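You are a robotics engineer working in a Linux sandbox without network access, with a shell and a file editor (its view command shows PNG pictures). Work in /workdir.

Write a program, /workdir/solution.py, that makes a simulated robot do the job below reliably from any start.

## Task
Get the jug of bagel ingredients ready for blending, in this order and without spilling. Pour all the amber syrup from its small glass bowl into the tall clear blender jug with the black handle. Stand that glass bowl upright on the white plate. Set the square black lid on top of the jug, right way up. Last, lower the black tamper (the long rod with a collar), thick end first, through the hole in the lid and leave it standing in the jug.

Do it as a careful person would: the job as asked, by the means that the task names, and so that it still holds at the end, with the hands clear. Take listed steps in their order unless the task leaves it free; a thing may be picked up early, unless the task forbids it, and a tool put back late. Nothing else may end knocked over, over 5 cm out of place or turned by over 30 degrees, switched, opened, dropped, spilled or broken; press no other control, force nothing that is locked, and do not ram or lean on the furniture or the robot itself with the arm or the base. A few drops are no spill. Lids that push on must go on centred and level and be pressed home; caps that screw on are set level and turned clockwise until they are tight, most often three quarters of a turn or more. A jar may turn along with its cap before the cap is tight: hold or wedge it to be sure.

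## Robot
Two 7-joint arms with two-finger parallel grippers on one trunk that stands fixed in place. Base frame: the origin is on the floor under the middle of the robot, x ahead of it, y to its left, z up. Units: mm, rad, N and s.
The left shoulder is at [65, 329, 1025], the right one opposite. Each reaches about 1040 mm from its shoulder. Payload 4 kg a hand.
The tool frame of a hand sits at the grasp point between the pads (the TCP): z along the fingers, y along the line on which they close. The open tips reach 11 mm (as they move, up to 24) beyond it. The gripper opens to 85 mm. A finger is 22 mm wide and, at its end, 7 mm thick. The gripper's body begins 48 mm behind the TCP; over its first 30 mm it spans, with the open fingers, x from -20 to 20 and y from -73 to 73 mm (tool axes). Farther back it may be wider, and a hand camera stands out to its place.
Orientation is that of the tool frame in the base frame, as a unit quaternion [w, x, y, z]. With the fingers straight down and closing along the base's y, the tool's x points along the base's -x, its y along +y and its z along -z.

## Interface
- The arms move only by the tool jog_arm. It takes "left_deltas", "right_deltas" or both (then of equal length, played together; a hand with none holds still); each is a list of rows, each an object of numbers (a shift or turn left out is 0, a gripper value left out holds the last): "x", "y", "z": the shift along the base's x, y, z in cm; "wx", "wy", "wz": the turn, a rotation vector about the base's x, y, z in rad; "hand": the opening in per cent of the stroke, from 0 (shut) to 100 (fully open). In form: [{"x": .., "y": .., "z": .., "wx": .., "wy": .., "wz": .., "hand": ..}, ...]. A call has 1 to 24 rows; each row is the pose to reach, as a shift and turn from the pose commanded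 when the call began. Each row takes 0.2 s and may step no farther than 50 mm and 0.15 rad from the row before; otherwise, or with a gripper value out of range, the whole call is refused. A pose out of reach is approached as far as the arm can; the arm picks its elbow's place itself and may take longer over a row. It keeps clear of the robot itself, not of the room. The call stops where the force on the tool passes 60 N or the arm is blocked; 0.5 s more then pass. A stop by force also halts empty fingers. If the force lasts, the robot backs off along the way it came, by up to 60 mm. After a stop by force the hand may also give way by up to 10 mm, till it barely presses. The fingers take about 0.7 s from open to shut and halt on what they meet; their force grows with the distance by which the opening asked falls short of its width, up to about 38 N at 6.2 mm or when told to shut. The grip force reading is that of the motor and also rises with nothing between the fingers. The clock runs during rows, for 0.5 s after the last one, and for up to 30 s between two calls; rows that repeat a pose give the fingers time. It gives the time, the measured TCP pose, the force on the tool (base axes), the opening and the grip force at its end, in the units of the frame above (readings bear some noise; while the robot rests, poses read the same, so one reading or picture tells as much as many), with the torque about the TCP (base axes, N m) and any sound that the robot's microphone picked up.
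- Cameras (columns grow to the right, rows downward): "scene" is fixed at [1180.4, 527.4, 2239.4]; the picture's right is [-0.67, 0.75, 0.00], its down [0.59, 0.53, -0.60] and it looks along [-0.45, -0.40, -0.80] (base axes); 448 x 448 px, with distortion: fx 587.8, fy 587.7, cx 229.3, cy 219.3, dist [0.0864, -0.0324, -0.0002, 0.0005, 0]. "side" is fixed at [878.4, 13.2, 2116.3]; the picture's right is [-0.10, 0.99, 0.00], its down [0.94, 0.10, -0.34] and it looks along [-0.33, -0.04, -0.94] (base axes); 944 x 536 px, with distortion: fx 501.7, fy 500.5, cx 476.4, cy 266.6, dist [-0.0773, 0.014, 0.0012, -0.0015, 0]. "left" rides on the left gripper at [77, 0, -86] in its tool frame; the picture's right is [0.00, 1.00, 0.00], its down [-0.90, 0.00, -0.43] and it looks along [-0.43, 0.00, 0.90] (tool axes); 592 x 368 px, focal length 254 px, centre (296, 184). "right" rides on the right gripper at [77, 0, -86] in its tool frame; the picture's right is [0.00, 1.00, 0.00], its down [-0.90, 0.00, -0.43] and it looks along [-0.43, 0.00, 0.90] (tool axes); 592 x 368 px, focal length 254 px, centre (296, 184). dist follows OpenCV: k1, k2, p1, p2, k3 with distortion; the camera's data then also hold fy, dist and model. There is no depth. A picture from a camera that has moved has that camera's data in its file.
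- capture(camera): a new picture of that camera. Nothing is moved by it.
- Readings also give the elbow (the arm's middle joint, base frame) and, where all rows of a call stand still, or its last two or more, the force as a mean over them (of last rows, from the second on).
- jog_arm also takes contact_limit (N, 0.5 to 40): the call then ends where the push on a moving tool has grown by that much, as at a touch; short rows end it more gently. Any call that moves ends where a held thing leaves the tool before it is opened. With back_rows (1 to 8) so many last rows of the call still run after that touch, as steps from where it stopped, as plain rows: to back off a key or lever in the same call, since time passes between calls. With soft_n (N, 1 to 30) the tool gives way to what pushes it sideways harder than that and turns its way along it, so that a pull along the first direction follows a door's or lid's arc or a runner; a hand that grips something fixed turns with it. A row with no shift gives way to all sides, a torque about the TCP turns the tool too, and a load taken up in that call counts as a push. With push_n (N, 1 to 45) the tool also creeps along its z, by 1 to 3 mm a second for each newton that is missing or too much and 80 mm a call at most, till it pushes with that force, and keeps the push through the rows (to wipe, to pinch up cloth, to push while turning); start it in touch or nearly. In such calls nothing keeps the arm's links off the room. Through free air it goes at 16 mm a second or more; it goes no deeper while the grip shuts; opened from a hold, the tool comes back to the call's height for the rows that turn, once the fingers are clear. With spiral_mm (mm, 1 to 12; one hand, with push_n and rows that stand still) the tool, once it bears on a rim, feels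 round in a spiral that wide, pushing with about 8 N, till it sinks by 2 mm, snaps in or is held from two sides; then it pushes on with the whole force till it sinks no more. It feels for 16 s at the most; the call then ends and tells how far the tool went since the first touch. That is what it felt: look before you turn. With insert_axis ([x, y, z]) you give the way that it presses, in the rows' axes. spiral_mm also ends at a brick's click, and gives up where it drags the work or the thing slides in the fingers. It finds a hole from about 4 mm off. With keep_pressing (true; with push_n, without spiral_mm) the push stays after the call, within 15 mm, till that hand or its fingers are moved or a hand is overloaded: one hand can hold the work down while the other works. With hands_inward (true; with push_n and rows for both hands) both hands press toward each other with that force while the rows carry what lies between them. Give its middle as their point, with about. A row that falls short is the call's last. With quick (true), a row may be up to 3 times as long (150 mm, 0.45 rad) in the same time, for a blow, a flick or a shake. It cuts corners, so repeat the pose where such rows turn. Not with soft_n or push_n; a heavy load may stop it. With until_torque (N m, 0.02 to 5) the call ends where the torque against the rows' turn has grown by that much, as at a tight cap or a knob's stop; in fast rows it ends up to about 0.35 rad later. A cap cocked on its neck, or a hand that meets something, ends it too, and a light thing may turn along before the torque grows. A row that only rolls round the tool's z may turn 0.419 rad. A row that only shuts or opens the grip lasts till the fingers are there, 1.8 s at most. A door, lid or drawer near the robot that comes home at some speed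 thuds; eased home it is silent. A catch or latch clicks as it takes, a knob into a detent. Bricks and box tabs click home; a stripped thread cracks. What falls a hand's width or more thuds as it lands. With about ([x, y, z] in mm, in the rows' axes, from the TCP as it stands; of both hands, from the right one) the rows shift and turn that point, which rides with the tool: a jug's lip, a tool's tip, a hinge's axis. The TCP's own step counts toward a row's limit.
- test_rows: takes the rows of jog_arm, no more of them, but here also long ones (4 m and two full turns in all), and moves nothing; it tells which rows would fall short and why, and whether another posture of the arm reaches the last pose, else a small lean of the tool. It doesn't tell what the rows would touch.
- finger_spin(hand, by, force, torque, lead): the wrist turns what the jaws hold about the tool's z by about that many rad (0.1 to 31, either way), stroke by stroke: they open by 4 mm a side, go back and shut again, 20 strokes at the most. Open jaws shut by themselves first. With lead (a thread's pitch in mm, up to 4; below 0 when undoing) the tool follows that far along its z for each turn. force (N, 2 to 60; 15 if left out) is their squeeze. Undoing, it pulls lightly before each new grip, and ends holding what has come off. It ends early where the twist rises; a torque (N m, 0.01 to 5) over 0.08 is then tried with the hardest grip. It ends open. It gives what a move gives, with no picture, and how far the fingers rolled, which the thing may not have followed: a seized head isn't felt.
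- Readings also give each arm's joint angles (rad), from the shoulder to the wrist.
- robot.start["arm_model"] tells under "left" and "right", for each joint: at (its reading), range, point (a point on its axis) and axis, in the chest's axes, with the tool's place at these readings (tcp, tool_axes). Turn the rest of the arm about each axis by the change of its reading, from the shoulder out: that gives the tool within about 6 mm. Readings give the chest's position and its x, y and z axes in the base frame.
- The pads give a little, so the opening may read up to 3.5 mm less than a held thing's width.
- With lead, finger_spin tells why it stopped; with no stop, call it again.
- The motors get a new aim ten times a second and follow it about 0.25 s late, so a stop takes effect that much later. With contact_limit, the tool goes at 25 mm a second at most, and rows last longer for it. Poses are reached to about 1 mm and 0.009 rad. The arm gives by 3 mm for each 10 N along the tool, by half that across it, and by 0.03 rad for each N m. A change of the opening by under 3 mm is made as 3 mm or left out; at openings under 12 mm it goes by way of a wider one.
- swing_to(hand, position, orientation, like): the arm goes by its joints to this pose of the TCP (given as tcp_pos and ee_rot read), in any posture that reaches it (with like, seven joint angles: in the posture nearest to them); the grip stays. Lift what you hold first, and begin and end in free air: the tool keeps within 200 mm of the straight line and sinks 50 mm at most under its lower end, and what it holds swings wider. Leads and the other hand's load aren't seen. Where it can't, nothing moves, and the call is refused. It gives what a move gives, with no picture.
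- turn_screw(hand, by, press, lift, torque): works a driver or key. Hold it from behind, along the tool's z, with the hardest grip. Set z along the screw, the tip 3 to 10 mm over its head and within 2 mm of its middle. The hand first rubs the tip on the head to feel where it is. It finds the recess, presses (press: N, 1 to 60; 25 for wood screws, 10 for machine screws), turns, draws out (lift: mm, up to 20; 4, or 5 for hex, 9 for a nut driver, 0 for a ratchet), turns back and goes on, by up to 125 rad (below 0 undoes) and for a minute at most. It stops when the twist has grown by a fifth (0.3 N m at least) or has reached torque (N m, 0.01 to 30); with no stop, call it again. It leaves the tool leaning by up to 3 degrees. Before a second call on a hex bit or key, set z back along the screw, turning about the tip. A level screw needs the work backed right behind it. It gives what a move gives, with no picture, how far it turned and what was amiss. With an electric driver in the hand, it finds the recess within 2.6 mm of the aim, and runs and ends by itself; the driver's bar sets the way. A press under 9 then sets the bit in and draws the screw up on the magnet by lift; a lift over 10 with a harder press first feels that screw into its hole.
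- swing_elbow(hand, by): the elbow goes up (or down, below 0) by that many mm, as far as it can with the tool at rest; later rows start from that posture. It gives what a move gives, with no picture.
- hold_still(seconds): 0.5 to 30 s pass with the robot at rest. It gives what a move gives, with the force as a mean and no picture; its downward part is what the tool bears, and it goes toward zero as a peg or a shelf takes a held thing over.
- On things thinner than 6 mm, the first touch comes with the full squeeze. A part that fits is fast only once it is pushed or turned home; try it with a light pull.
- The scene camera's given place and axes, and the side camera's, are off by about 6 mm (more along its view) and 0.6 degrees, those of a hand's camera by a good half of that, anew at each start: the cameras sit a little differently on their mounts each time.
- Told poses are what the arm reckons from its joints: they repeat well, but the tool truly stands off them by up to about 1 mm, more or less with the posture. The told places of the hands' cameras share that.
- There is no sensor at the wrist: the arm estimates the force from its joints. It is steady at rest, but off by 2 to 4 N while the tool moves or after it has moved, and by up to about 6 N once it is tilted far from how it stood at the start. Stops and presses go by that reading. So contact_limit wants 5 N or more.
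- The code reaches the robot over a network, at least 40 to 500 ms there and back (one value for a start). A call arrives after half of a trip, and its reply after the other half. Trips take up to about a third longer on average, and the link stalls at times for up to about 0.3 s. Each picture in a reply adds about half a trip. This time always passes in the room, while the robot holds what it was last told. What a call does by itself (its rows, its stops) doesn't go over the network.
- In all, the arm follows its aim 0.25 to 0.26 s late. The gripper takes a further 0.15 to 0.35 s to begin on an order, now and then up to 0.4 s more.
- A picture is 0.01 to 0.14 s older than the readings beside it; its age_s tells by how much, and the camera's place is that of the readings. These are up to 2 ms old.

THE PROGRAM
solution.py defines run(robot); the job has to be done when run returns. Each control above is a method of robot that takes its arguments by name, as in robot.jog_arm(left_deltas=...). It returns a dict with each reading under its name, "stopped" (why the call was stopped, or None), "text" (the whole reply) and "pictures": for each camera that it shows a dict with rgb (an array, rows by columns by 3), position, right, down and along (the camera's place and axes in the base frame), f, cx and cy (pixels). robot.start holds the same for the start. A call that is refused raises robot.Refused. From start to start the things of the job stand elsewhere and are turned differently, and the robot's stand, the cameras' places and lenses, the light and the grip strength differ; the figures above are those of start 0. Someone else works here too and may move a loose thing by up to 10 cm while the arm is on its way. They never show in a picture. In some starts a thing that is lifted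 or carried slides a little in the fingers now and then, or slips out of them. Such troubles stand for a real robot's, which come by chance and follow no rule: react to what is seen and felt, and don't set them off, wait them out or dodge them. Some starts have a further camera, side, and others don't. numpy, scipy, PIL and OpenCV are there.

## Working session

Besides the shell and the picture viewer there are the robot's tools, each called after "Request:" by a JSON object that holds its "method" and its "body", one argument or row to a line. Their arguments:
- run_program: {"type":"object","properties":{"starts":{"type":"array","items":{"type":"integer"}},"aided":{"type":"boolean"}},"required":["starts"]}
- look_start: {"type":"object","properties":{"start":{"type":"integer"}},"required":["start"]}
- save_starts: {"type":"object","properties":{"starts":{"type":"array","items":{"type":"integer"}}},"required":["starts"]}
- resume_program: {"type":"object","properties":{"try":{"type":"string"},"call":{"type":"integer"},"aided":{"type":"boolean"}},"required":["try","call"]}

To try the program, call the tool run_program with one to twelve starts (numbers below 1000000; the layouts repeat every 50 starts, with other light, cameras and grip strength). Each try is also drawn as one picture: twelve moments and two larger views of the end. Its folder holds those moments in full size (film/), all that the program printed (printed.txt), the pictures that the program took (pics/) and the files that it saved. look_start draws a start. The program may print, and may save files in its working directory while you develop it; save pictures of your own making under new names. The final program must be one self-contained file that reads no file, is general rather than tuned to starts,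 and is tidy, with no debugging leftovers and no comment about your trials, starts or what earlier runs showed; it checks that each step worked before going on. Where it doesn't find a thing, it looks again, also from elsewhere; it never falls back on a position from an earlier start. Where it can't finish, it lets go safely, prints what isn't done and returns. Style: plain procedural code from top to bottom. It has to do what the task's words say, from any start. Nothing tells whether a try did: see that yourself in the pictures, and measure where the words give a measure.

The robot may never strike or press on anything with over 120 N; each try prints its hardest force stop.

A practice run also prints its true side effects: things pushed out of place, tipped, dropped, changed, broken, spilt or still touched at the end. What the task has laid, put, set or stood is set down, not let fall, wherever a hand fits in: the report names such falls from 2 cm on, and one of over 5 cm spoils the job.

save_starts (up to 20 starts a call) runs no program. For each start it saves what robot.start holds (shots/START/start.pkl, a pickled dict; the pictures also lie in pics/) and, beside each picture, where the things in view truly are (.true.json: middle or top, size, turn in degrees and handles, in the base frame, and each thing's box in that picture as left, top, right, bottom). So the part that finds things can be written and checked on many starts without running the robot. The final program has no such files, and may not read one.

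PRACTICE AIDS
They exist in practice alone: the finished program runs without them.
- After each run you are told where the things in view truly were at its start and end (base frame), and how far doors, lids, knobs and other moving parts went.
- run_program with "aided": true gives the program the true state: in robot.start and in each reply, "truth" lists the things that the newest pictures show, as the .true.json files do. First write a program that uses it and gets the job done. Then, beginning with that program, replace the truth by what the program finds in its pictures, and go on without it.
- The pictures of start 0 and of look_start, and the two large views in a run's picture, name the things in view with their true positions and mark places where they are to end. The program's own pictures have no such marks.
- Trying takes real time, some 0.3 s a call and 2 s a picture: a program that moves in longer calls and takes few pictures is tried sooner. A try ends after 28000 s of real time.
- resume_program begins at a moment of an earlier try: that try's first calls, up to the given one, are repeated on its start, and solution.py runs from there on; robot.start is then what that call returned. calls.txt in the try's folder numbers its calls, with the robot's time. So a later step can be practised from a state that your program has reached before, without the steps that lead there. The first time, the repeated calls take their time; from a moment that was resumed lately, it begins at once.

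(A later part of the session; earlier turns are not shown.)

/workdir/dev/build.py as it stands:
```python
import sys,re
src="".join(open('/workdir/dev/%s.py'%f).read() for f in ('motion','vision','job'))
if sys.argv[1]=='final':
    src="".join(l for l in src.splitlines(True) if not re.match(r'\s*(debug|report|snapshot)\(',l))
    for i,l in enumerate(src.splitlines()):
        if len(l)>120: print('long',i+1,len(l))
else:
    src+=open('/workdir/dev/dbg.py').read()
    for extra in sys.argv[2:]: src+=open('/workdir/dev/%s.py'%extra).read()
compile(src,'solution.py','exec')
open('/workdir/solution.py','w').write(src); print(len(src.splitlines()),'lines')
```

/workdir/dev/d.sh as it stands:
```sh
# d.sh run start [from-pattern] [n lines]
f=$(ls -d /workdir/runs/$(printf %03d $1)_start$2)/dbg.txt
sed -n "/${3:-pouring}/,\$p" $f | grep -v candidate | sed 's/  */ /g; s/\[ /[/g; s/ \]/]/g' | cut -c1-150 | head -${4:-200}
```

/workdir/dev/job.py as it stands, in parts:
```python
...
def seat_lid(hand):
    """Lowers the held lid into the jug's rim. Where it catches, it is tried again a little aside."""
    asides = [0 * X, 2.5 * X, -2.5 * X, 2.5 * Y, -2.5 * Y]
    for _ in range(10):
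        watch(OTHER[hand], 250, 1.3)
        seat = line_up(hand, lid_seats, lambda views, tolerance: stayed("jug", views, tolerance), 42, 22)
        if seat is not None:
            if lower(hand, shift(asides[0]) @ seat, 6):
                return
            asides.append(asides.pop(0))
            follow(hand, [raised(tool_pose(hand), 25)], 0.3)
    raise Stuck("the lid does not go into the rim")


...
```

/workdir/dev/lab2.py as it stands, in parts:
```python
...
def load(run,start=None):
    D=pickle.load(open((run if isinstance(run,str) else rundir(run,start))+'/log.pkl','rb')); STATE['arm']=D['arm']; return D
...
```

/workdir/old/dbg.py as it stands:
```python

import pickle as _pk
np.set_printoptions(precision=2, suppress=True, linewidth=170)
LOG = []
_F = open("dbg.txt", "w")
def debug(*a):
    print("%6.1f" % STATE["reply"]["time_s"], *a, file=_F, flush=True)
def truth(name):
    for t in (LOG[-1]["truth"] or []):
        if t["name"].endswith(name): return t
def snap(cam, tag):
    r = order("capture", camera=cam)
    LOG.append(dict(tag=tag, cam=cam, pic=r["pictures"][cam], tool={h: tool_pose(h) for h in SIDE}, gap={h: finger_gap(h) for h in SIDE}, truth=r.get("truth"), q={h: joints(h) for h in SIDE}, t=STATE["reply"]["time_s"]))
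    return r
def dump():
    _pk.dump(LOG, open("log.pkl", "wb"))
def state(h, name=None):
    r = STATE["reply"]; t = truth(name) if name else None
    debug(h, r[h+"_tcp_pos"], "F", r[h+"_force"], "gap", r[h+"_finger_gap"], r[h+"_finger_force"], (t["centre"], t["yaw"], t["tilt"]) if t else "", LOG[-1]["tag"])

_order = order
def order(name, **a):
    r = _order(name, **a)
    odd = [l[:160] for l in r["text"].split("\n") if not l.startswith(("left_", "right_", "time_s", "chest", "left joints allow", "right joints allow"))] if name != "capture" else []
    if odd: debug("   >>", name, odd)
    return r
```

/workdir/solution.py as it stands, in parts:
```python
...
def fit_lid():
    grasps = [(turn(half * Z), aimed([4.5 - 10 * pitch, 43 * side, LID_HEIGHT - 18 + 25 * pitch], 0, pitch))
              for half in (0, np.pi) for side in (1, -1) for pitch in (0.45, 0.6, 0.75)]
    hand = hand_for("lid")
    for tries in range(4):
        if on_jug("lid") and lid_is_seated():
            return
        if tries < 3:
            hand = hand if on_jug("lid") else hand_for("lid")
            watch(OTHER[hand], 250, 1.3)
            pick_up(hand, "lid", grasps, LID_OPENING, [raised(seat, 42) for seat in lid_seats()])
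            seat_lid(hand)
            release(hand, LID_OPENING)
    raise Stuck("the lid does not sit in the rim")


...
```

Request:
{"method": "run_program", "body": {
  "starts": [100,101,102,103,104,105,107,108,109,110,111,112]
}}

```text
start 100: the program ran to its end; ended at 247 s after 110 calls; force stops 0; side effects: none; picture: runs/027_start100/film.png
truly, at the start (base frame, mm): glass syrup bowl middle [618.0, 162.0, 935.0], turned 173.0 degrees; blender jug middle [601.0, -29.0, 1055.0], turned 143.0 degrees; side plate middle [830.0, 170.0, 920.0], turned -90.0 degrees; blender lid middle [675.0, -261.0, 942.0], turned -91.0 degrees; blender tamper middle [805.0, -207.0, 944.0], turned -142.0 degrees
truly, at the end (base frame, mm): glass syrup bowl middle [831.0, 168.0, 941.0], turned -147.0 degrees; blender jug middle [601.0, -29.0, 1055.0], turned 143.0 degrees; side plate middle [830.0, 170.0, 920.0], turned -90.0 degrees; blender lid middle [575.0, -30.0, 1214.0], turned -128.0 degrees; blender tamper middle [576.0, -31.0, 1203.0], turned -13.0 degrees
truly, parts that move: baking unit top drawer slides from 0 (shut) to 380 (open) mm: 0 at the start, 0 to 0 on the way, 0 at the end; kitchen scale tare button slides from 0 (shut) to 2 (open) mm: -0 at the start, -0 to -0 on the way, -0 at the end
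Done.

start 101: the program ran to its end; ended at 226 s after 105 calls; force stops 0; side effects: none; picture: runs/027_start101/film.png
truly, at the start (base frame, mm): glass syrup bowl middle [728.0, 382.0, 935.0], turned 35.0 degrees; blender jug middle [569.0, -37.0, 1055.0], turned -97.0 degrees; side plate middle [830.0, 170.0, 920.0], turned -90.0 degrees; blender lid middle [598.0, -366.0, 942.0], turned -53.0 degrees; blender tamper middle [805.0, -207.0, 944.0], turned -142.0 degrees
truly, at the end (base frame, mm): glass syrup bowl middle [830.0, 169.0, 941.0], turned 3.0 degrees; blender jug middle [569.0, -37.0, 1055.0], turned -97.0 degrees; side plate middle [830.0, 170.0, 920.0], turned -90.0 degrees; blender lid middle [583.0, -60.0, 1212.0], turned -7.0 degrees; blender tamper middle [585.0, -59.0, 1201.0], turned -22.0 degrees
truly, parts that move: baking unit top drawer slides from 0 (shut) to 380 (open) mm: 0 at the start, 0 to 0 on the way, 0 at the end; kitchen scale tare button slides from 0 (shut) to 2 (open) mm: -0 at the start, -0 to -0 on the way, -0 at the end
Done.

start 102: the program ran to its end; ended at 249 s after 107 calls; force stops 0; side effects: none; picture: runs/027_start102/film.png
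truly, at the start (base frame, mm): glass syrup bowl middle [607.0, 295.0, 935.0], turned 151.0 degrees; blender jug middle [581.0, -22.0, 1055.0], turned -170.0 degrees; side plate middle [830.0, 170.0, 920.0], turned -90.0 degrees; blender lid middle [587.0, -289.0, 942.0], turned 62.0 degrees; blender tamper middle [805.0, -207.0, 944.0], turned -142.0 degrees
truly, at the end (base frame, mm): glass syrup bowl middle [830.0, 167.0, 941.0], turned 136.0 degrees; blender jug middle [581.0, -22.0, 1055.0], turned -170.0 degrees; side plate middle [830.0, 170.0, 920.0], turned -90.0 degrees; blender lid middle [565.0, -46.0, 1212.0], turned 9.0 degrees; blender tamper middle [565.0, -46.0, 1201.0], turned -34.0 degrees
truly, parts that move: baking unit top drawer slides from 0 (shut) to 380 (open) mm: 0 at the start, 0 to 0 on the way, 0 at the end; kitchen scale tare button slides from 0 (shut) to 2 (open) mm: -0 at the start, -0 to -0 on the way, -0 at the end; bowl cupboard drawer slides from 0 (shut) to 380 (open) mm: 0 at the start, 0 to 0 on the way, 0 at the end
Done.

start 103: the program ran to its end; ended at 240 s after 110 calls; force stops 0; side effects: none; picture: runs/027_start103/film.png
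truly, at the start (base frame, mm): glass syrup bowl middle [651.0, 424.0, 935.0], turned -120.0 degrees; blender jug middle [609.0, -27.0, 1055.0], turned 173.0 degrees; side plate middle [830.0, 170.0, 920.0], turned -90.0 degrees; blender lid middle [585.0, -334.0, 942.0], turned 163.0 degrees; blender tamper middle [805.0, -207.0, 944.0], turned -142.0 degrees
truly, at the end (base frame, mm): glass syrup bowl middle [833.0, 168.0, 941.0], turned -145.0 degrees; blender jug middle [609.0, -27.0, 1055.0], turned 173.0 degrees; side plate middle [830.0, 170.0, 920.0], turned -90.0 degrees; blender lid middle [591.0, -40.0, 1212.0], turned 173.0 degrees; blender tamper middle [590.0, -41.0, 1201.0], turned -18.0 degrees
truly, parts that move: baking unit top drawer slides from 0 (shut) to 380 (open) mm: 0 at the start, 0 to 0 on the way, 0 at the end; kitchen scale tare button slides from 0 (shut) to 2 (open) mm: -0 at the start, -0 to -0 on the way, -0 at the end
Done.

start 104: the program ran to its end; ended at 263 s after 112 calls; force stops 0; side effects: none; picture: runs/027_start104/film.png
truly, at the start (base frame, mm): glass syrup bowl middle [635.0, 231.0, 935.0], turned 126.0 degrees; blender jug middle [588.0, 14.0, 1055.0], turned 90.0 degrees; side plate middle [830.0, 270.0, 920.0], turned -90.0 degrees; blender lid middle [606.0, -288.0, 942.0], turned 112.0 degrees; blender tamper middle [805.0, -107.0, 944.0], turned -142.0 degrees
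truly, at the end (base frame, mm): glass syrup bowl middle [832.0, 268.0, 941.0], turned 121.0 degrees; blender jug middle [588.0, 14.0, 1055.0], turned 90.0 degrees; side plate middle [830.0, 270.0, 920.0], turned -90.0 degrees; blender lid middle [571.0, 35.0, 1213.0], turned 180.0 degrees; blender tamper middle [571.0, 31.0, 1202.0], turned -27.0 degrees
truly, parts that move: kitchen scale tare button slides from 0 (shut) to 2 (open) mm: -0 at the start, -0 to -0 on the way, -0 at the end; baking unit top drawer slides from 0 (shut) to 380 (open) mm: 0 at the start, 0 to 0 on the way, 0 at the end
Done.

start 105: the program ran to its end; ended at 269 s after 115 calls; force stops 0; side effects: none; picture: runs/027_start105/film.png
truly, at the start (base frame, mm): glass syrup bowl middle [536.0, 267.0, 935.0], turned -83.0 degrees; blender jug middle [573.0, -111.0, 1055.0], turned 89.0 degrees; side plate middle [830.0, 70.0, 920.0], turned -90.0 degrees; blender lid middle [556.0, -458.0, 942.0], turned -14.0 degrees; blender tamper middle [805.0, -307.0, 944.0], turned -142.0 degrees
truly, at the end (base frame, mm): glass syrup bowl middle [833.0, 69.0, 941.0], turned -35.0 degrees; blender jug middle [573.0, -111.0, 1055.0], turned 89.0 degrees; side plate middle [830.0, 70.0, 920.0], turned -90.0 degrees; blender lid middle [554.0, -95.0, 1214.0], turned -1.0 degrees; blender tamper middle [555.0, -95.0, 1203.0], turned -23.0 degrees
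truly, parts that move: baking unit top drawer slides from 0 (shut) to 380 (open) mm: 0 at the start, 0 to 0 on the way, 0 at the end; kitchen scale tare button slides from 0 (shut) to 2 (open) mm: -0 at the start, -0 to -0 on the way, -0 at the end
Done.

start 107: the program ran to its end; ended at 263 s after 107 calls; force stops 0; side effects: none; picture: runs/027_start107/film.png
truly, at the start (base frame, mm): glass syrup bowl middle [571.0, 343.0, 935.0], turned -139.0 degrees; blender jug middle [536.0, -38.0, 1055.0], turned -15.0 degrees; side plate middle [780.0, 220.0, 920.0], turned -90.0 degrees; blender lid middle [530.0, -253.0, 942.0], turned 91.0 degrees; blender tamper middle [755.0, -157.0, 944.0], turned -142.0 degrees
truly, at the end (base frame, mm): glass syrup bowl middle [780.0, 218.0, 941.0], turned -150.0 degrees; blender jug middle [536.0, -38.0, 1055.0], turned -15.0 degrees; side plate middle [780.0, 220.0, 920.0], turned -90.0 degrees; blender lid middle [556.0, -27.0, 1212.0], turned -15.0 degrees; blender tamper middle [557.0, -25.0, 1201.0], turned -36.0 degrees
truly, parts that move: kitchen scale tare button slides from 0 (shut) to 2 (open) mm: -0 at the start, -0 to -0 on the way, -0 at the end
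Done.

start 108: the program ran to its end; ended at 243 s after 108 calls; force stops 0; side effects: none; picture: runs/027_start108/film.png
truly, at the start (base frame, mm): glass syrup bowl middle [567.0, 205.0, 935.0], turned 18.0 degrees; blender jug middle [544.0, -23.0, 1055.0], turned 18.0 degrees; side plate middle [780.0, 220.0, 920.0], turned -90.0 degrees; blender lid middle [535.0, -303.0, 942.0], turned -112.0 degrees; blender tamper middle [755.0, -157.0, 944.0], turned -142.0 degrees
truly, at the end (base frame, mm): glass syrup bowl middle [783.0, 220.0, 941.0], turned 41.0 degrees; blender jug middle [544.0, -23.0, 1055.0], turned 18.0 degrees; side plate middle [780.0, 220.0, 920.0], turned -90.0 degrees; blender lid middle [556.0, 3.0, 1212.0], turned -163.0 degrees; blender tamper middle [556.0, 2.0, 1202.0], turned -15.0 degrees
truly, parts that move: kitchen scale tare button slides from 0 (shut) to 2 (open) mm: -0 at the start, -0 to -0 on the way, -0 at the end
Done.

start 109: the program ran to its end; ended at 271 s after 110 calls; force stops 0; side effects: none; picture: runs/027_start109/film.png
truly, at the start (base frame, mm): glass syrup bowl middle [553.0, 258.0, 935.0], turned 25.0 degrees; blender jug middle [560.0, -48.0, 1055.0], turned -170.0 degrees; side plate middle [830.0, 170.0, 920.0], turned -90.0 degrees; blender lid middle [585.0, -313.0, 942.0], turned 102.0 degrees; blender tamper middle [805.0, -207.0, 944.0], turned -142.0 degrees
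truly, at the end (base frame, mm): glass syrup bowl middle [833.0, 169.0, 941.0], turned 38.0 degrees; blender jug middle [560.0, -48.0, 1055.0], turned -169.0 degrees; side plate middle [830.0, 170.0, 920.0], turned -90.0 degrees; blender lid middle [545.0, -72.0, 1211.0], turned 10.0 degrees; blender tamper middle [547.0, -71.0, 1201.0], turned -17.0 degrees
truly, parts that move: baking unit top drawer slides from 0 (shut) to 380 (open) mm: 0 at the start, 0 to 0 on the way, 0 at the end; kitchen scale tare button slides from 0 (shut) to 2 (open) mm: -0 at the start, -0 to -0 on the way, -0 at the end; bowl cupboard drawer slides from 0 (shut) to 380 (open) mm: 0 at the start, 0 to 0 on the way, 0 at the end
Done.

start 110: the program ran to its end; ended at 226 s after 106 calls; force stops 0; side effects: none; picture: runs/027_start110/film.png
truly, at the start (base frame, mm): glass syrup bowl middle [481.0, 336.0, 935.0], turned -168.0 degrees; blender jug middle [562.0, -2.0, 1055.0], turned -92.0 degrees; side plate middle [780.0, 220.0, 920.0], turned -90.0 degrees; blender lid middle [512.0, -288.0, 942.0], turned -50.0 degrees; blender tamper middle [755.0, -157.0, 944.0], turned -142.0 degrees
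truly, at the end (base frame, mm): glass syrup bowl middle [780.0, 218.0, 941.0], turned -164.0 degrees; blender jug middle [562.0, -2.0, 1055.0], turned -92.0 degrees; side plate middle [780.0, 220.0, 920.0], turned -90.0 degrees; blender lid middle [578.0, -24.0, 1212.0], turned -2.0 degrees; blender tamper middle [580.0, -23.0, 1201.0], turned -15.0 degrees
truly, parts that move: kitchen scale tare button slides from 0 (shut) to 2 (open) mm: -0 at the start, -0 to -0 on the way, -0 at the end; baking unit top drawer slides from 0 (shut) to 380 (open) mm: 0 at the start, 0 to 0 on the way, 0 at the end
Done.

start 111: the program ran to its end; ended at 366 s after 156 calls; force stops 0; side effects: none; picture: runs/027_start111/film.png
truly, at the start (base frame, mm): glass syrup bowl middle [561.0, 60.0, 935.0], turned -158.0 degrees; blender jug middle [576.0, -118.0, 1055.0], turned -6.0 degrees; side plate middle [780.0, 120.0, 920.0], turned -90.0 degrees; blender lid middle [522.0, -354.0, 942.0], turned -55.0 degrees; blender tamper middle [755.0, -257.0, 944.0], turned -142.0 degrees
truly, at the end (base frame, mm): glass syrup bowl middle [780.0, 118.0, 941.0], turned -141.0 degrees; blender jug middle [577.0, -118.0, 1055.0], turned -6.0 degrees; side plate middle [780.0, 120.0, 920.0], turned -90.0 degrees; blender lid middle [595.0, -104.0, 1212.0], turned -6.0 degrees; blender tamper middle [594.0, -101.0, 1201.0], turned -38.0 degrees
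truly, parts that move: kitchen scale tare button slides from 0 (shut) to 2 (open) mm: -0 at the start, -0 to -0 on the way, -0 at the end
Done.

start 112: the program ran to its end; ended at 250 s after 107 calls; force stops 0; side effects: none; picture: runs/027_start112/film.png
truly, at the start (base frame, mm): glass syrup bowl middle [496.0, 303.0, 935.0], turned -84.0 degrees; blender jug middle [518.0, -88.0, 1055.0], turned -9.0 degrees; side plate middle [730.0, 170.0, 920.0], turned -90.0 degrees; blender lid middle [454.0, -359.0, 942.0], turned 114.0 degrees; blender tamper middle [705.0, -207.0, 944.0], turned -142.0 degrees
truly, at the end (base frame, mm): glass syrup bowl middle [730.0, 168.0, 941.0], turned -82.0 degrees; blender jug middle [519.0, -88.0, 1055.0], turned -9.0 degrees; side plate middle [730.0, 170.0, 920.0], turned -90.0 degrees; blender lid middle [537.0, -76.0, 1212.0], turned -10.0 degrees; blender tamper middle [539.0, -75.0, 1201.0], turned 14.0 degrees
truly, parts that move: kitchen scale tare button slides from 0 (shut) to 2 (open) mm: -0 at the start, -0 to -0 on the way, -0 at the end
Done.
```

```bash
cd /workdir && python dev/an.py 27 | grep "^027" | cut -c1-110; grep "==" runs/027_start111/dbg.txt | cut -c1-60; python dev/an.py 27 | sed -n '/start111/,/start112/p' | cut -c1-120
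```

```text
027_start100 ju 0.79/0.0 li 0.53/0.0 ta 0.72/0.0 bo 0.98/0.0 pl 0.92/0.0 7.8/27 27.6/23 28.5/28
027_start101 ju 0.83/0.0 li 0.73/0.0 ta 0.78/0.0 bo 0.85/0.0 pl 0.96/0.0 7.7/38 26.4/35 28.3/37
027_start102 ju 0.00/0.0 li 0.89/0.0 ta 0.77/0.0 bo 0.93/0.0 pl 0.97/0.0 7.5/24 28.5/22 28.8/24
027_start103 ju 0.75/0.0 li 0.71/0.0 ta 0.77/0.0 bo 0.90/0.0 pl 0.88/0.0 7.2/32 27.3/28 28.7/31
027_start104 ju 0.72/0.0 li 0.10/0.0 ta 0.76/0.0 bo 0.76/0.0 pl 0.84/0.0 7.6/25 28.1/21 28.4/26
027_start105 ju 0.75/0.0 li 0.85/0.0 ta 0.73/0.0 bo 0.93/0.0 pl 0.99/0.0 7.8/38 26.4/36 28.8/37
027_start107 ju 0.82/0.0 li 0.62/0.0 ta 0.79/0.0 bo 0.88/0.0 pl 1.00/0.0 7.6/38 26.0/37 28.8/37
027_start108 ju 0.74/0.0 li 0.82/0.0 ta 0.79/0.0 bo 0.89/0.0 pl 0.92/0.0 7.6/36 26.4/31 28.8/37
027_start109 ju 0.73/0.0 li 0.93/0.0 ta 0.70/0.0 bo 0.85/0.0 pl 0.90/0.0 7.5/28 26.7/27 28.7/28
027_start110 ju 0.87/0.0 li 0.84/0.0 ta 0.83/0.0 bo 0.93/0.0 pl 0.94/0.0 7.6/28 27.7/27 28.7/29
027_start111 ju 0.66/0.0 li 0.68/0.0 ta 0.81/0.0 bo 0.86/0.0 pl 0.96/0.0 7.2/28 27.4/27 28.4/28
027_start112 ju 0.78/0.0 li 0.60/0.0 ta 0.83/0.0 bo 0.90/0.0 pl 0.97/0.0 7.1/40 26.0/38 28.3/41
   0.0 #0 == finding the things
  53.3 #18 == pouring the syrup
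 157.1 #43 == standing the bowl on the plate
 175.9 #54 == setting the lid on the jug
 293.1 #125 == lowering the tamper through the lid
 356.8 #154 == drawing the hands well back
027_start111 ju 0.66/0.0 li 0.68/0.0 ta 0.81/0.0 bo 0.86/0.0 pl 0.96/0.0 7.2/28 27.4/27 28.4/28
027_start112 ju 0.78/0.0 li 0.60/0.0 ta 0.83/0.0 bo 0.90/0.0 pl 0.97/0.0 7.1/40 26.0/38 28.3/41
```

```bash
cd /workdir && bash dev/d.sh 27 111 "gripped lid" 95 | grep -v "short\|>>" | cut -c1-90 | awk '{$1="";print}' | tr '\n' '|' | cut -c1-3800
```

```text
 #62 gripped lid 27.4 27.2| #64 lid [522. -354. 1001.] 0.99 [22]| #65 jug [578. -118. 1055.] 0.88 [23]| #65 travel right 1 6.7 1 4 [591.74 -145. 1284.]| #69 lid [597. -102. 1258.] 0.86 [24, 25]| #69 jug [578. -118. 1055.] 0.93 [24, 25]| #69 off [-0.54 1.05 42.31] [1.22 1.31 0.36]| #72 lid [597. -100. 1239.] 0.90 [26, 27]| #72 jug [578. -118. 1055.] 0.93 [26, 27]| #72 off [-0.36 2.29 22.51] [1.17 -0.87 0.64]| #75 lid [598. -102. 1238.] 0.86 [28, 29]| #75 jug [578. -118. 1055.] 0.93 [28, 29]| #75 off [0.61 0.35 21.58] [0.57 0.14 -0.25]| #78 lowered 11.13 [-0.3, -0.1, 1.5]| #80 lowered 10.86 [-0.3, 0.5, 0.9]| #82 jug [578. -118. 1055.] 0.93 [30]| #82 travel right 1 8.9 1 4 [591.33 -144.76 1285.34]| #85 lid [598. -102. 1258.] 0.90 [31, 32]| #85 jug [578. -118. 1055.] 0.93 [31, 32]| #85 off [0.78 0.35 42.5] [-0. 0. -0.18]| #88 lid [597. -103. 1238.] 0.90 [33, 34]| #88 jug [578. -118. 1055.] 0.92 [33, 34]| #88 off [0.09 -0.51 22.01] [0.29 -0.08 0.09]| #91 lowered 15.27 [-1.6, -0.3, 2.1]| #93 lowered 13.57 [-3.7, 0.1, 1.2]| #95 jug [578. -118. 1055.] 0.93 [35]| #95 travel right 1 8.4 1 4 [590.89 -144.05 1285.6]| #98 lid [597. -101. 1259.] 0.88 [36, 37]| #98 jug [578. -118. 1055.] 0.94 [36, 37]| #98 off [0.64 1.05 42.55] [0.37 -1.42 0.08]| #101 lid [597.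 -102. 1238.] 0.89 [38, 39]| #101 jug [578. -118. 1055.] 0.93 [38, 39]| #101 off [-0.14 0.13 22.48] [0.42 -0.14 0.36]| #104 lowered 10.74 [-0.2, 0.1, 2.1]| #106 lowered 10.66 [-0.8, 0.2, 1.5]| #108 jug [578. -118. 1055.] 0.93 [40]| #108 travel right 1 10.5 1 4 [591.8 -144.65 1285.54]| #111 lid [597. -103. 1258.] 0.86 [41, 42]| #111 jug [578. -118. 1055.] 0.94 [41, 42]| #111 off [-0.34 -0.67 41.8] [-0.18 -0.15 -0.4]| #114 lid [597. -102. 1238.] 0.88 [43, 44]| #114 jug [578. -118. 1055.] 0.93 [43, 44]| #114 off [-0.51 0.25 22.18] [0.22 -0.04 0.61]| #117 lowered 6.76 [-3.2, -0.9, -1.4]| #119 lowered 4.57 [-3.9, -1.0, -1.3]| #121 lowered 1.94 [-3.9, -2.1, 0.3]| #125 lid [594. -102. 1213.] 0.88 [45, 46]| #125 lid seat [-1.67 0.53 -2.91] [0.77 -2.89 -0.43]| #125 == lowering the tamper through the lid| #125 travel left 6 0.3 6 8 [551. 167.59 1304.81]| #126 travel right 3 6.2 3 8 [697.87 -346.96 1044.12]| #128 tamper [756. -255. 944.] 0.91 [47]| #130 tamper [756. -255. 944.] 0.95 [48]| #133 gripped tamper 28.4 28.8| #135 tamper [757. -257. 1001.] 1.00 [49]| #136 travel right 30 2.0 36 36 [639.41 -398.52 1263.08]| #139 tamper [643. -401. 1187.] 0.81 [50]| #140 lid [594. -102. 1213.] 0.72 [51]| #140 travel right 1 2.7 5 5 [592.13 -102.51 1508.68]| #143 tamper [591. -102. 1432.] 0.92 [52, 53]| #143 lid [594. -102. 1213.] 0.68 [52, 53]| #143 off [-8.92 1.64 39.32] [0.4 2.3 0.05]| #146 tamper [594. -102. 1404.] 0.92 [54, 55]| #146 lid [594. -102. 1213.] 0.70 [54, 55]| #146 off [-1.53 0.98 11.85] [0.28 0.45 0.07]| #150 lowered 0.06 [-3.5, -0.7, 1.0]| #154 tamper [595. -101. 1201.] 0.98 [56, 57]| #154 tamper seat [-0.01 0.7 -0.84] 2.61| #154 == drawing the hands well back| #154 travel left 8 1.4 9 12 [440. 620. 1380.]| #155 travel right 5 1.3 11 12 [340. -520. 1380.]| #156 end, cpu 30|
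```

```bash
cd /workdir && python - <<'E'
p='dev/job.py'; s=open(p).read()
s=s.replace('''    asides = [0 * X, 2.5 * X, -2.5 * X, 2.5 * Y, -2.5 * Y]
    for _ in range(10):
''','''    asides = [2.5 * v for v in (0 * X, X, Y, -X, -Y, X + Y, -X - Y, X - Y, Y - X)]
    for _ in range(12):
''')
open(p,'w').write(s)
E
python dev/build.py final && grep -n -i "debug\|report(\|snapshot\|truth" solution.py; sed -n '/^# -* the job/,$p' solution.py
```

```text
1373 lines
# ---------------------------------------------------------------- the job

def recover():
    """Finds out where a thing has gone that slipped out of the fingers."""
    hand, name, pose = HELD["hand"], HELD["name"], held_pose()
    HELD.clear()
    set_fingers(hand, 60)
    follow(hand, [backed(tool_pose(hand), 60)], 0.4)
    if name != "bowl" and np.linalg.norm(pose[:2, 3] - WORLD["jug"][:2, 3]) < 40:
        fallen = pose[2, 3] - (lid_seats()[0][2, 3] if name == "lid" else lid_hole()[2] - COLLAR_AT)
        WORLD[name] = raised(pose, -fallen)
    else:
        middle = apply(pose, SHAPES[name]["balls"][:, :3].mean(axis=0))
        WORLD[name] = shift([*(middle - footing(name, WORLD[name]))[:2], 0]) @ WORLD[name]
        find(name)


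def let_go():
    """Sets the held thing back where it was picked up or, where that is hemmed in, on a free spot close by."""
    hand, name = HELD["hand"], HELD["name"]
    asides = [0 * X] + [reach * heading(angle) for reach in (35, 100, 200) for angle in np.linspace(-1.57, 1.57, 5)]
    for aside in asides:
        places = [shift(aside) @ grounded(name) @ turn(angle * Z) for angle in np.arange(0, 6, np.pi / 8)]
        with suppress(NoWay):
            k = travel(hand, [[tool_for(raised(place, height)) for height in (50, 18)] for place in places], pace=0.5)
            see_grip([look(hand)])
            if lower(hand, places[k], 6.5):
                release(hand, SHAPES[name]["width"] + 24)
                return
            follow(hand, [raised(tool_pose(hand), 40)], 0.3)
    raise Stuck("there is no free spot for the %s" % name)


def free_hand():
    """Sets a held thing down, or looks for it if it has slipped out. Tells whether the job can go on."""
    try:
        with suppress(Slipped):
            if HELD:
                feel_grip()
                let_go()
        if HELD:
            recover()
    except (Stuck, STATE["robot"].Refused) as trouble:
        print("Giving up: %s." % trouble)
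        return False
    return True


def clear_hands():
    for hand in SIDE:
        draw_back(hand)


def run(robot):
    STATE.update(robot=robot, reply=robot.start, mount={}, poured=False,
                 arm={hand: arm_model(robot.start, hand) for hand in SIDE})
    WORLD.clear()
    HELD.clear()
    steps = [(survey, "finding the things"), (pour_syrup, "pouring the syrup"),
             (stand_bowl, "standing the bowl on the plate"), (fit_lid, "setting the lid on the jug"),
             (insert_tamper, "lowering the tamper through the lid"), (clear_hands, "drawing the hands well back")]
    for _ in range(6):
        try:
            while steps:
                steps[0][0]()
                steps.pop(0)
            print("Done.")
            return
        except (Stuck, robot.Refused) as trouble:
            print("Setback in %s: %s." % (steps[0][1], trouble))
        if not free_hand():
            break
    print("Not done: %s." % ", ".join(words for _, words in steps))
```

Request:
{"method": "run_program", "body": {
  "starts": [113,114,115,116,117,118,120,121,122,123,124,125]
}}

```text
start 113: the program ran to its end; ended at 237 s after 113 calls; force stops 0; side effects: none; picture: runs/028_start113/film.png
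truly, at the start (base frame, mm): glass syrup bowl middle [643.0, 307.0, 935.0], turned -93.0 degrees; blender jug middle [590.0, -48.0, 1055.0], turned 135.0 degrees; side plate middle [830.0, 170.0, 920.0], turned -90.0 degrees; blender lid middle [635.0, -314.0, 942.0], turned 138.0 degrees; blender tamper middle [805.0, -207.0, 944.0], turned -142.0 degrees
truly, at the end (base frame, mm): glass syrup bowl middle [834.0, 166.0, 941.0], turned -94.0 degrees; blender jug middle [590.0, -48.0, 1055.0], turned 135.0 degrees; side plate middle [830.0, 170.0, 920.0], turned -90.0 degrees; blender lid middle [563.0, -45.0, 1212.0], turned -136.0 degrees; blender tamper middle [564.0, -47.0, 1201.0], turned -19.0 degrees
truly, parts that move: baking unit top drawer slides from 0 (shut) to 380 (open) mm: 0 at the start, 0 to 0 on the way, 0 at the end; kitchen scale tare button slides from 0 (shut) to 2 (open) mm: -0 at the start, -0 to -0 on the way, -0 at the end
Done.

start 114: the program ran to its end; ended at 241 s after 105 calls; force stops 0; side effects: none; picture: runs/028_start114/film.png
truly, at the start (base frame, mm): glass syrup bowl middle [487.0, 415.0, 935.0], turned 174.0 degrees; blender jug middle [543.0, 37.0, 1055.0], turned -118.0 degrees; side plate middle [780.0, 220.0, 920.0], turned -90.0 degrees; blender lid middle [517.0, -325.0, 942.0], turned -130.0 degrees; blender tamper middle [755.0, -157.0, 944.0], turned -142.0 degrees
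truly, at the end (base frame, mm): glass syrup bowl middle [782.0, 218.0, 941.0], turned -179.0 degrees; blender jug middle [543.0, 37.0, 1055.0], turned -118.0 degrees; side plate middle [780.0, 220.0, 920.0], turned -90.0 degrees; blender lid middle [549.0, 15.0, 1212.0], turned -118.0 degrees; blender tamper middle [550.0, 12.0, 1201.0], turned -14.0 degrees
truly, parts that move: kitchen scale tare button slides from 0 (shut) to 2 (open) mm: -0 at the start, -0 to -0 on the way, -0 at the end; baking unit top drawer slides from 0 (shut) to 380 (open) mm: 0 at the start, 0 to 0 on the way, 0 at the end
Done.

start 115: the program ran to its end; ended at 242 s after 109 calls; force stops 0; side effects: none; picture: runs/028_start115/film.png
truly, at the start (base frame, mm): glass syrup bowl middle [579.0, 283.0, 935.0], turned -30.0 degrees; blender jug middle [519.0, -1.0, 1055.0], turned -65.0 degrees; side plate middle [780.0, 170.0, 920.0], turned -90.0 degrees; blender lid middle [582.0, -353.0, 942.0], turned -142.0 degrees; blender tamper middle [755.0, -207.0, 944.0], turned -142.0 degrees
truly, at the end (base frame, mm): glass syrup bowl middle [783.0, 170.0, 941.0], turned -10.0 degrees; blender jug middle [519.0, -2.0, 1055.0], turned -64.0 degrees; side plate middle [780.0, 170.0, 920.0], turned -90.0 degrees; blender lid middle [543.0, -7.0, 1212.0], turned -155.0 degrees; blender tamper middle [543.0, -9.0, 1201.0], turned -15.0 degrees
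truly, parts that move: kitchen scale tare button slides from 0 (shut) to 2 (open) mm: -0 at the start, -0 to -0 on the way, -0 at the end
Done.

start 116: the program ran to its end; ended at 239 s after 107 calls; force stops 0; side effects: none; picture: runs/028_start116/film.png
truly, at the start (base frame, mm): glass syrup bowl middle [572.0, 400.0, 935.0], turned 145.0 degrees; blender jug middle [544.0, -38.0, 1055.0], turned -14.0 degrees; side plate middle [730.0, 220.0, 920.0], turned -90.0 degrees; blender lid middle [454.0, -288.0, 942.0], turned -123.0 degrees; blender tamper middle [705.0, -157.0, 944.0], turned -142.0 degrees; kitchen scale tare button middle [674.0, -575.0, 929.0], slid to -0.0 (shut 0.0, open 2.0)
truly, at the end (base frame, mm): glass syrup bowl middle [730.0, 217.0, 941.0], turned 133.0 degrees; blender jug middle [544.0, -39.0, 1055.0], turned -14.0 degrees; side plate middle [730.0, 220.0, 920.0], turned -90.0 degrees; blender lid middle [564.0, -23.0, 1212.0], turned -104.0 degrees; blender tamper middle [565.0, -25.0, 1201.0], turned -6.0 degrees
truly, parts that move: kitchen scale tare button slides from 0 (shut) to 2 (open) mm: -0 at the start, -0 to -0 on the way, -0 at the end; baking unit top drawer slides from 0 (shut) to 380 (open) mm: 0 at the start, 0 to 0 on the way, 0 at the end
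Done.

start 117: the program ran to its end; ended at 359 s after 150 calls; force stops 0; side effects: none; picture: runs/028_start117/film.png
truly, at the start (base frame, mm): glass syrup bowl middle [653.0, 185.0, 935.0], turned -156.0 degrees; blender jug middle [592.0, -47.0, 1055.0], turned -168.0 degrees; side plate middle [830.0, 170.0, 920.0], turned -90.0 degrees; blender lid middle [622.0, -345.0, 942.0], turned -79.0 degrees; blender tamper middle [805.0, -207.0, 944.0], turned -142.0 degrees
truly, at the end (base frame, mm): glass syrup bowl middle [831.0, 168.0, 941.0], turned -153.0 degrees; blender jug middle [592.0, -47.0, 1055.0], turned -167.0 degrees; side plate middle [830.0, 170.0, 920.0], turned -90.0 degrees; blender lid middle [578.0, -72.0, 1212.0], turned 12.0 degrees; blender tamper middle [577.0, -69.0, 1201.0], turned -35.0 degrees
truly, parts that move: baking unit top drawer slides from 0 (shut) to 380 (open) mm: 0 at the start, 0 to 0 on the way, 0 at the end; kitchen scale tare button slides from 0 (shut) to 2 (open) mm: -0 at the start, -0 to -0 on the way, -0 at the end; bowl cupboard drawer slides from 0 (shut) to 380 (open) mm: 0 at the start, 0 to 0 on the way, 0 at the end
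Setback in setting the lid on the jug: the lid slipped out of the fingers.
Setback in setting the lid on the jug: the lid slipped out of the fingers.
Done.

start 118: the program ran to its end; ended at 238 s after 117 calls; force stops 0; side effects: none; picture: runs/028_start118/film.png
truly, at the start (base frame, mm): glass syrup bowl middle [532.0, 328.0, 935.0], turned -115.0 degrees; blender jug middle [590.0, 35.0, 1055.0], turned 120.0 degrees; side plate middle [830.0, 270.0, 920.0], turned -90.0 degrees; blender lid middle [626.0, -237.0, 942.0], turned -147.0 degrees; blender tamper middle [805.0, -107.0, 944.0], turned -142.0 degrees
truly, at the end (base frame, mm): glass syrup bowl middle [831.0, 267.0, 941.0], turned -122.0 degrees; blender jug middle [590.0, 35.0, 1055.0], turned 120.0 degrees; side plate middle [830.0, 270.0, 920.0], turned -90.0 degrees; blender lid middle [566.0, 45.0, 1212.0], turned -151.0 degrees; blender tamper middle [565.0, 39.0, 1202.0], turned -26.0 degrees
truly, parts that move: kitchen scale tare button slides from 0 (shut) to 2 (open) mm: -0 at the start, -0 to -0 on the way, -0 at the end; baking unit top drawer slides from 0 (shut) to 380 (open) mm: 0 at the start, 0 to 0 on the way, 0 at the end; bowl cupboard drawer slides from 0 (shut) to 380 (open) mm: 0 at the start, 0 to 0 on the way, 0 at the end
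Done.

start 120: the program ran to its end; ended at 241 s after 110 calls; force stops 0; side effects: none; picture: runs/028_start120/film.png
truly, at the start (base frame, mm): glass syrup bowl middle [704.0, 389.0, 935.0], turned -150.0 degrees; blender jug middle [576.0, -58.0, 1055.0], turned -53.0 degrees; side plate middle [830.0, 170.0, 920.0], turned -90.0 degrees; blender lid middle [609.0, -371.0, 942.0], turned -136.0 degrees; blender tamper middle [805.0, -207.0, 944.0], turned -142.0 degrees
truly, at the end (base frame, mm): glass syrup bowl middle [830.0, 162.0, 941.0], turned 158.0 degrees; blender jug middle [575.0, -59.0, 1055.0], turned -53.0 degrees; side plate middle [830.0, 170.0, 920.0], turned -90.0 degrees; blender lid middle [600.0, -59.0, 1212.0], turned -144.0 degrees; blender tamper middle [601.0, -63.0, 1201.0], turned -35.0 degrees
truly, parts that move: baking unit top drawer slides from 0 (shut) to 380 (open) mm: 0 at the start, 0 to 0 on the way, 0 at the end; kitchen scale tare button slides from 0 (shut) to 2 (open) mm: -0 at the start, -0 to -0 on the way, -0 at the end
Done.

start 121: the program ran to its end; ended at 246 s after 108 calls; force stops 0; side effects: none; picture: runs/028_start121/film.png
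truly, at the start (base frame, mm): glass syrup bowl middle [571.0, 267.0, 935.0], turned 114.0 degrees; blender jug middle [617.0, 52.0, 1055.0], turned 157.0 degrees; side plate middle [880.0, 220.0, 920.0], turned -90.0 degrees; blender lid middle [690.0, -272.0, 942.0], turned -1.0 degrees; blender tamper middle [855.0, -157.0, 944.0], turned -142.0 degrees
truly, at the end (base frame, mm): glass syrup bowl middle [883.0, 220.0, 941.0], turned 153.0 degrees; blender jug middle [617.0, 53.0, 1055.0], turned 157.0 degrees; side plate middle [880.0, 220.0, 920.0], turned -90.0 degrees; blender lid middle [595.0, 40.0, 1212.0], turned 66.0 degrees; blender tamper middle [593.0, 42.0, 1201.0], turned -27.0 degrees
truly, parts that move: baking unit top drawer slides from 0 (shut) to 380 (open) mm: 0 at the start, 0 to 0 on the way, 0 at the end; kitchen scale tare button slides from 0 (shut) to 2 (open) mm: -0 at the start, -0 to -0 on the way, -0 at the end
Done.

start 122: the program ran to its end; ended at 276 s after 112 calls; force stops 0; side effects: none; picture: runs/028_start122/film.png
truly, at the start (base frame, mm): glass syrup bowl middle [553.0, 252.0, 935.0], turned -161.0 degrees; blender jug middle [552.0, -70.0, 1055.0], turned -77.0 degrees; side plate middle [830.0, 170.0, 920.0], turned -90.0 degrees; blender lid middle [589.0, -317.0, 942.0], turned 121.0 degrees; blender tamper middle [805.0, -207.0, 944.0], turned -142.0 degrees
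truly, at the end (base frame, mm): glass syrup bowl middle [832.0, 171.0, 941.0], turned -123.0 degrees; blender jug middle [552.0, -70.0, 1055.0], turned -77.0 degrees; side plate middle [830.0, 170.0, 920.0], turned -90.0 degrees; blender lid middle [575.0, -81.0, 1212.0], turned -168.0 degrees; blender tamper middle [573.0, -84.0, 1201.0], turned -36.0 degrees
truly, parts that move: baking unit top drawer slides from 0 (shut) to 380 (open) mm: 0 at the start, 0 to 0 on the way, 0 at the end; kitchen scale tare button slides from 0 (shut) to 2 (open) mm: -0 at the start, -0 to -0 on the way, -0 at the end
Done.

start 123: the program ran to its end; ended at 251 s after 113 calls; force stops 0; side effects: none; picture: runs/028_start123/film.png
truly, at the start (base frame, mm): glass syrup bowl middle [565.0, 109.0, 935.0], turned -52.0 degrees; blender jug middle [561.0, -77.0, 1055.0], turned -11.0 degrees; side plate middle [830.0, 170.0, 920.0], turned -90.0 degrees; blender lid middle [584.0, -295.0, 942.0], turned -60.0 degrees; blender tamper middle [805.0, -207.0, 944.0], turned -142.0 degrees
truly, at the end (base frame, mm): glass syrup bowl middle [832.0, 170.0, 941.0], turned -47.0 degrees; blender jug middle [562.0, -78.0, 1055.0], turned -10.0 degrees; side plate middle [830.0, 170.0, 920.0], turned -90.0 degrees; blender lid middle [581.0, -66.0, 1212.0], turned -11.0 degrees; blender tamper middle [581.0, -65.0, 1201.0], turned -36.0 degrees
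truly, parts that move: baking unit top drawer slides from 0 (shut) to 380 (open) mm: 0 at the start, 0 to 0 on the way, 0 at the end; kitchen scale tare button slides from 0 (shut) to 2 (open) mm: -0 at the start, -0 to -0 on the way, -0 at the end
Done.

start 124: the program ran to its end; ended at 271 s after 111 calls; force stops 0; side effects: none; picture: runs/028_start124/film.png
truly, at the start (base frame, mm): glass syrup bowl middle [543.0, 250.0, 935.0], turned -2.0 degrees; blender jug middle [563.0, -37.0, 1055.0], turned -122.0 degrees; side plate middle [830.0, 170.0, 920.0], turned -90.0 degrees; blender lid middle [644.0, -396.0, 942.0], turned 178.0 degrees; blender tamper middle [805.0, -207.0, 944.0], turned -142.0 degrees
truly, at the end (base frame, mm): glass syrup bowl middle [831.0, 167.0, 941.0], turned 18.0 degrees; blender jug middle [562.0, -38.0, 1055.0], turned -121.0 degrees; side plate middle [830.0, 170.0, 920.0], turned -90.0 degrees; blender lid middle [567.0, -60.0, 1212.0], turned -122.0 degrees; blender tamper middle [568.0, -63.0, 1201.0], turned -39.0 degrees
truly, parts that move: baking unit top drawer slides from 0 (shut) to 380 (open) mm: 0 at the start, 0 to 0 on the way, 0 at the end; kitchen scale tare button slides from 0 (shut) to 2 (open) mm: -0 at the start, -0 to -0 on the way, -0 at the end
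Done.

start 125: the program ran to its end; ended at 280 s after 112 calls; force stops 0; side effects: none; picture: runs/028_start125/film.png
truly, at the start (base frame, mm): glass syrup bowl middle [473.0, 342.0, 935.0], turned -106.0 degrees; blender jug middle [524.0, -29.0, 1055.0], turned -61.0 degrees; side plate middle [780.0, 170.0, 920.0], turned -90.0 degrees; blender lid middle [590.0, -336.0, 942.0], turned 170.0 degrees; blender tamper middle [755.0, -207.0, 944.0], turned -142.0 degrees
truly, at the end (base frame, mm): glass syrup bowl middle [781.0, 167.0, 941.0], turned -103.0 degrees; blender jug middle [524.0, -30.0, 1055.0], turned -61.0 degrees; side plate middle [780.0, 170.0, 920.0], turned -90.0 degrees; blender lid middle [549.0, -33.0, 1211.0], turned -152.0 degrees; blender tamper middle [550.0, -36.0, 1201.0], turned -18.0 degrees
truly, parts that move: baking unit top drawer slides from 0 (shut) to 380 (open) mm: 0 at the start, 0 to 0 on the way, 0 at the end; kitchen scale tare button slides from 0 (shut) to 2 (open) mm: -0 at the start, -0 to -0 on the way, -0 at the end
Done.
```

```bash
cd /workdir && ls runs/028_start117/pics | sed -n '20,36p' | tr '\n' ' '; awk 'NR>=48 && NR<=110' runs/028_start117/calls.txt | sed 's/ s / /; s/jog_arm/j/; s/capture/c/' | tr '\n' '|' | cut -c1-1200
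```

```text
015_right.png 018_right.json 018_right.png 023_right.json 023_right.png 027_left.json 027_left.png 030_left.json 030_left.png 036_left.json 036_left.png 037_right.json 037_right.png 041_left.json 041_left.png 042_right.json 042_right.png 48 156.0 j|49 157.0 j|50 159.9 j|51 161.3 hold_still|52 163.5 j|53 165.9 j|54 166.2 c|55 169.4 j|56 173.7 j|57 174.0 c|58 176.0 j|59 176.2 c|60 177.4 j|61 180.6 j|62 182.8 j|63 185.0 j|64 185.3 c|65 185.8 c|66 187.9 j|67 189.3 hold_still|68 191.7 j|69 193.7 j|70 197.6 j|71 200.7 swing_to|72 203.7 j|73 206.8 j|74 207.1 c|75 207.6 c|76 211.3 j|77 217.4 j|78 217.7 c|79 219.7 j|80 219.9 c|81 221.1 j|82 224.1 j|83 226.3 j|84 228.5 j|85 229.9 hold_still|86 232.3 j|87 234.3 j|88 237.4 j|89 241.1 j|90 243.7 swing_to|91 246.6 j|92 247.0 c|93 247.4 c|94 251.1 j|95 257.1 j|96 257.3 c|97 259.3 j|98 259.6 c|99 260.8 j|100 264.0 j|101 266.2 j|102 268.4 j|103 268.7 c|104 269.2 c|105 275.7 j|106 276.0 c|107 276.5 c|108 278.8 j|109 279.1 c|110 279.5 c|
```

View /workdir/runs/028_start117/film.png

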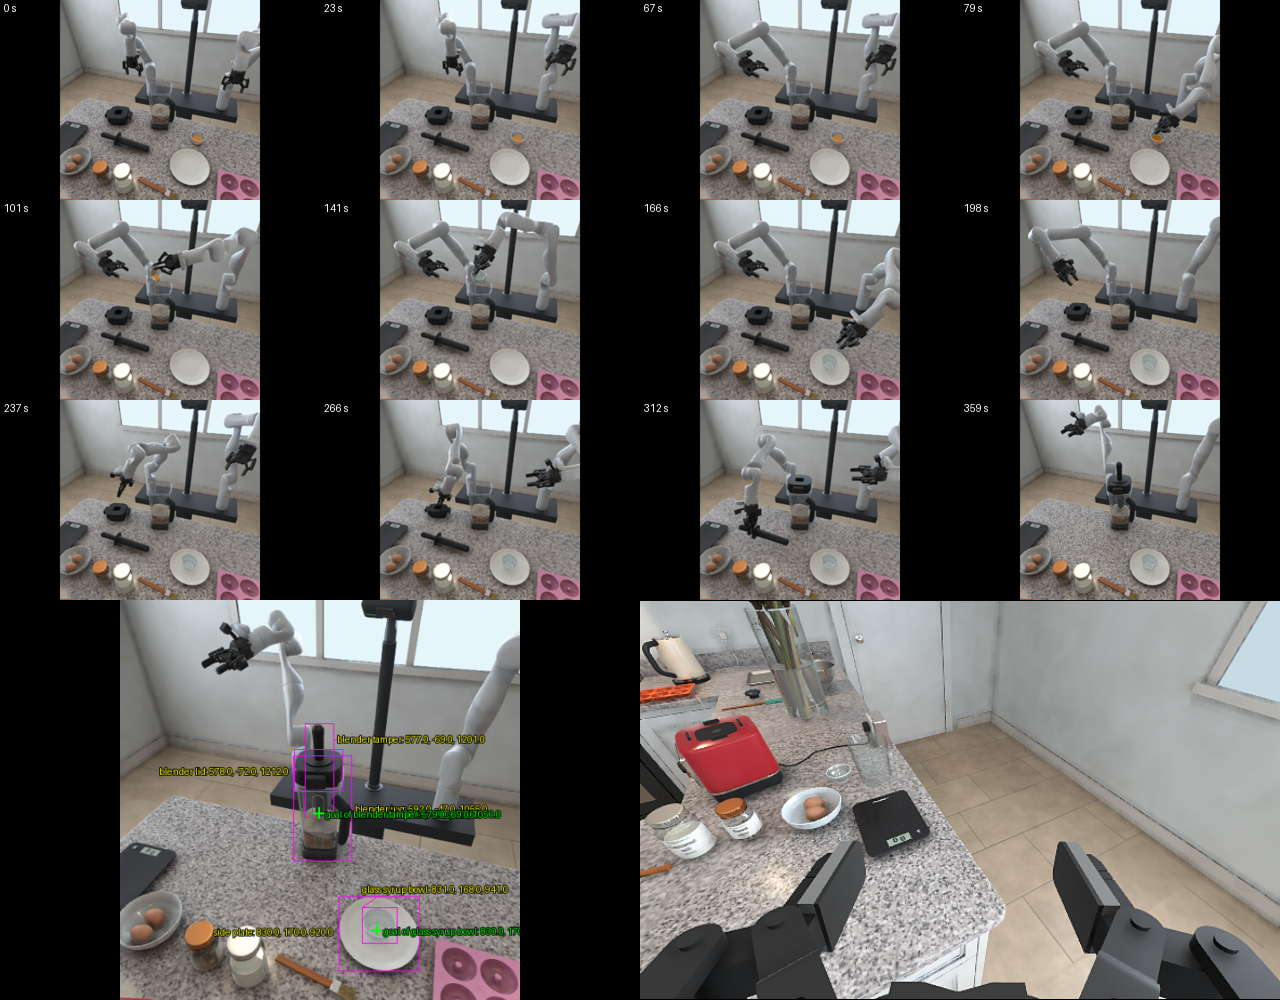

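```bash
cd /workdir && cp solution.py old/final_v1.py && python dev/build.py dev && sed -i 's/for pitch in (0.45, 0.6, 0.75)\]/for pitch in (0.45, 0.5)]/' solution.py && grep -c "(0.45, 0.5)" solution.py; python - <<'E'
import json,numpy as np,glob
from scipy.spatial.transform import Rotation
for n in ('064','103'):
    for f in glob.glob('/workdir/runs/028_start117/pics/%s_right.json'%n):
        d=json.load(open(f)); a=np.array(d['along']); dn=np.array(d['down']); z=0.903*a-0.43*dn; print(n,np.arccos(-z[2]/np.linalg.norm(z)).round(2),d['position'])
E
```

```text
1443 lines
1
```

Request:
{"method": "run_program", "body": {
  "starts": [117,82],
  "aided": true
}}

```text
start 117: the program ran to its end; ended at 291 s after 122 calls; force stops 0; side effects: none; picture: runs/029_start117/film.png
truly, at the start (base frame, mm): glass syrup bowl middle [653.0, 185.0, 935.0], turned -156.0 degrees; blender jug middle [592.0, -47.0, 1055.0], turned -168.0 degrees; side plate middle [830.0, 170.0, 920.0], turned -90.0 degrees; blender lid middle [622.0, -345.0, 942.0], turned -79.0 degrees; blender tamper middle [805.0, -207.0, 944.0], turned -142.0 degrees
truly, at the end (base frame, mm): glass syrup bowl middle [832.0, 171.0, 941.0], turned -126.0 degrees; blender jug middle [592.0, -48.0, 1055.0], turned -168.0 degrees; side plate middle [830.0, 170.0, 920.0], turned -90.0 degrees; blender lid middle [579.0, -66.0, 1212.0], turned -168.0 degrees; blender tamper middle [576.0, -69.0, 1201.0], turned -34.0 degrees
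truly, parts that move: baking unit top drawer slides from 0 (shut) to 380 (open) mm: 0 at the start, 0 to 0 on the way, 0 at the end; kitchen scale tare button slides from 0 (shut) to 2 (open) mm: -0 at the start, -0 to -0 on the way, -0 at the end
Done.

start 82: the program ran to its end; ended at 141 s after 51 calls; force stops 0; side effects: none; picture: runs/029_start82/film.png
truly, at the start (base frame, mm): glass syrup bowl middle [652.0, 410.0, 935.0], turned 180.0 degrees; blender jug middle [598.0, 30.0, 1055.0], turned 7.0 degrees; side plate middle [880.0, 220.0, 920.0], turned -90.0 degrees; blender lid middle [691.0, -271.0, 942.0], turned 73.0 degrees; blender tamper middle [855.0, -157.0, 944.0], turned -142.0 degrees
truly, at the end (base frame, mm): glass syrup bowl middle [882.0, 220.0, 941.0], turned -173.0 degrees; blender jug middle [598.0, 30.0, 1055.0], turned 7.0 degrees; side plate middle [880.0, 220.0, 920.0], turned -90.0 degrees; blender lid middle [691.0, -271.0, 942.0], turned 73.0 degrees; blender tamper middle [855.0, -157.0, 944.0], turned -142.0 degrees
truly, parts that move: baking unit top drawer slides from 0 (shut) to 380 (open) mm: 0 at the start, 0 to 0 on the way, 0 at the end
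Setback in setting the lid on the jug: the right arm finds no clear way.
Setback in setting the lid on the jug: the right arm finds no clear way.
Setback in setting the lid on the jug: the right arm finds no clear way.
Setback in setting the lid on the jug: the right arm finds no clear way.
Setback in setting the lid on the jug: the right arm finds no clear way.
Setback in setting the lid on the jug: the right arm finds no clear way.
Not done: setting the lid on the jug, lowering the tamper through the lid, drawing the hands well back.
```

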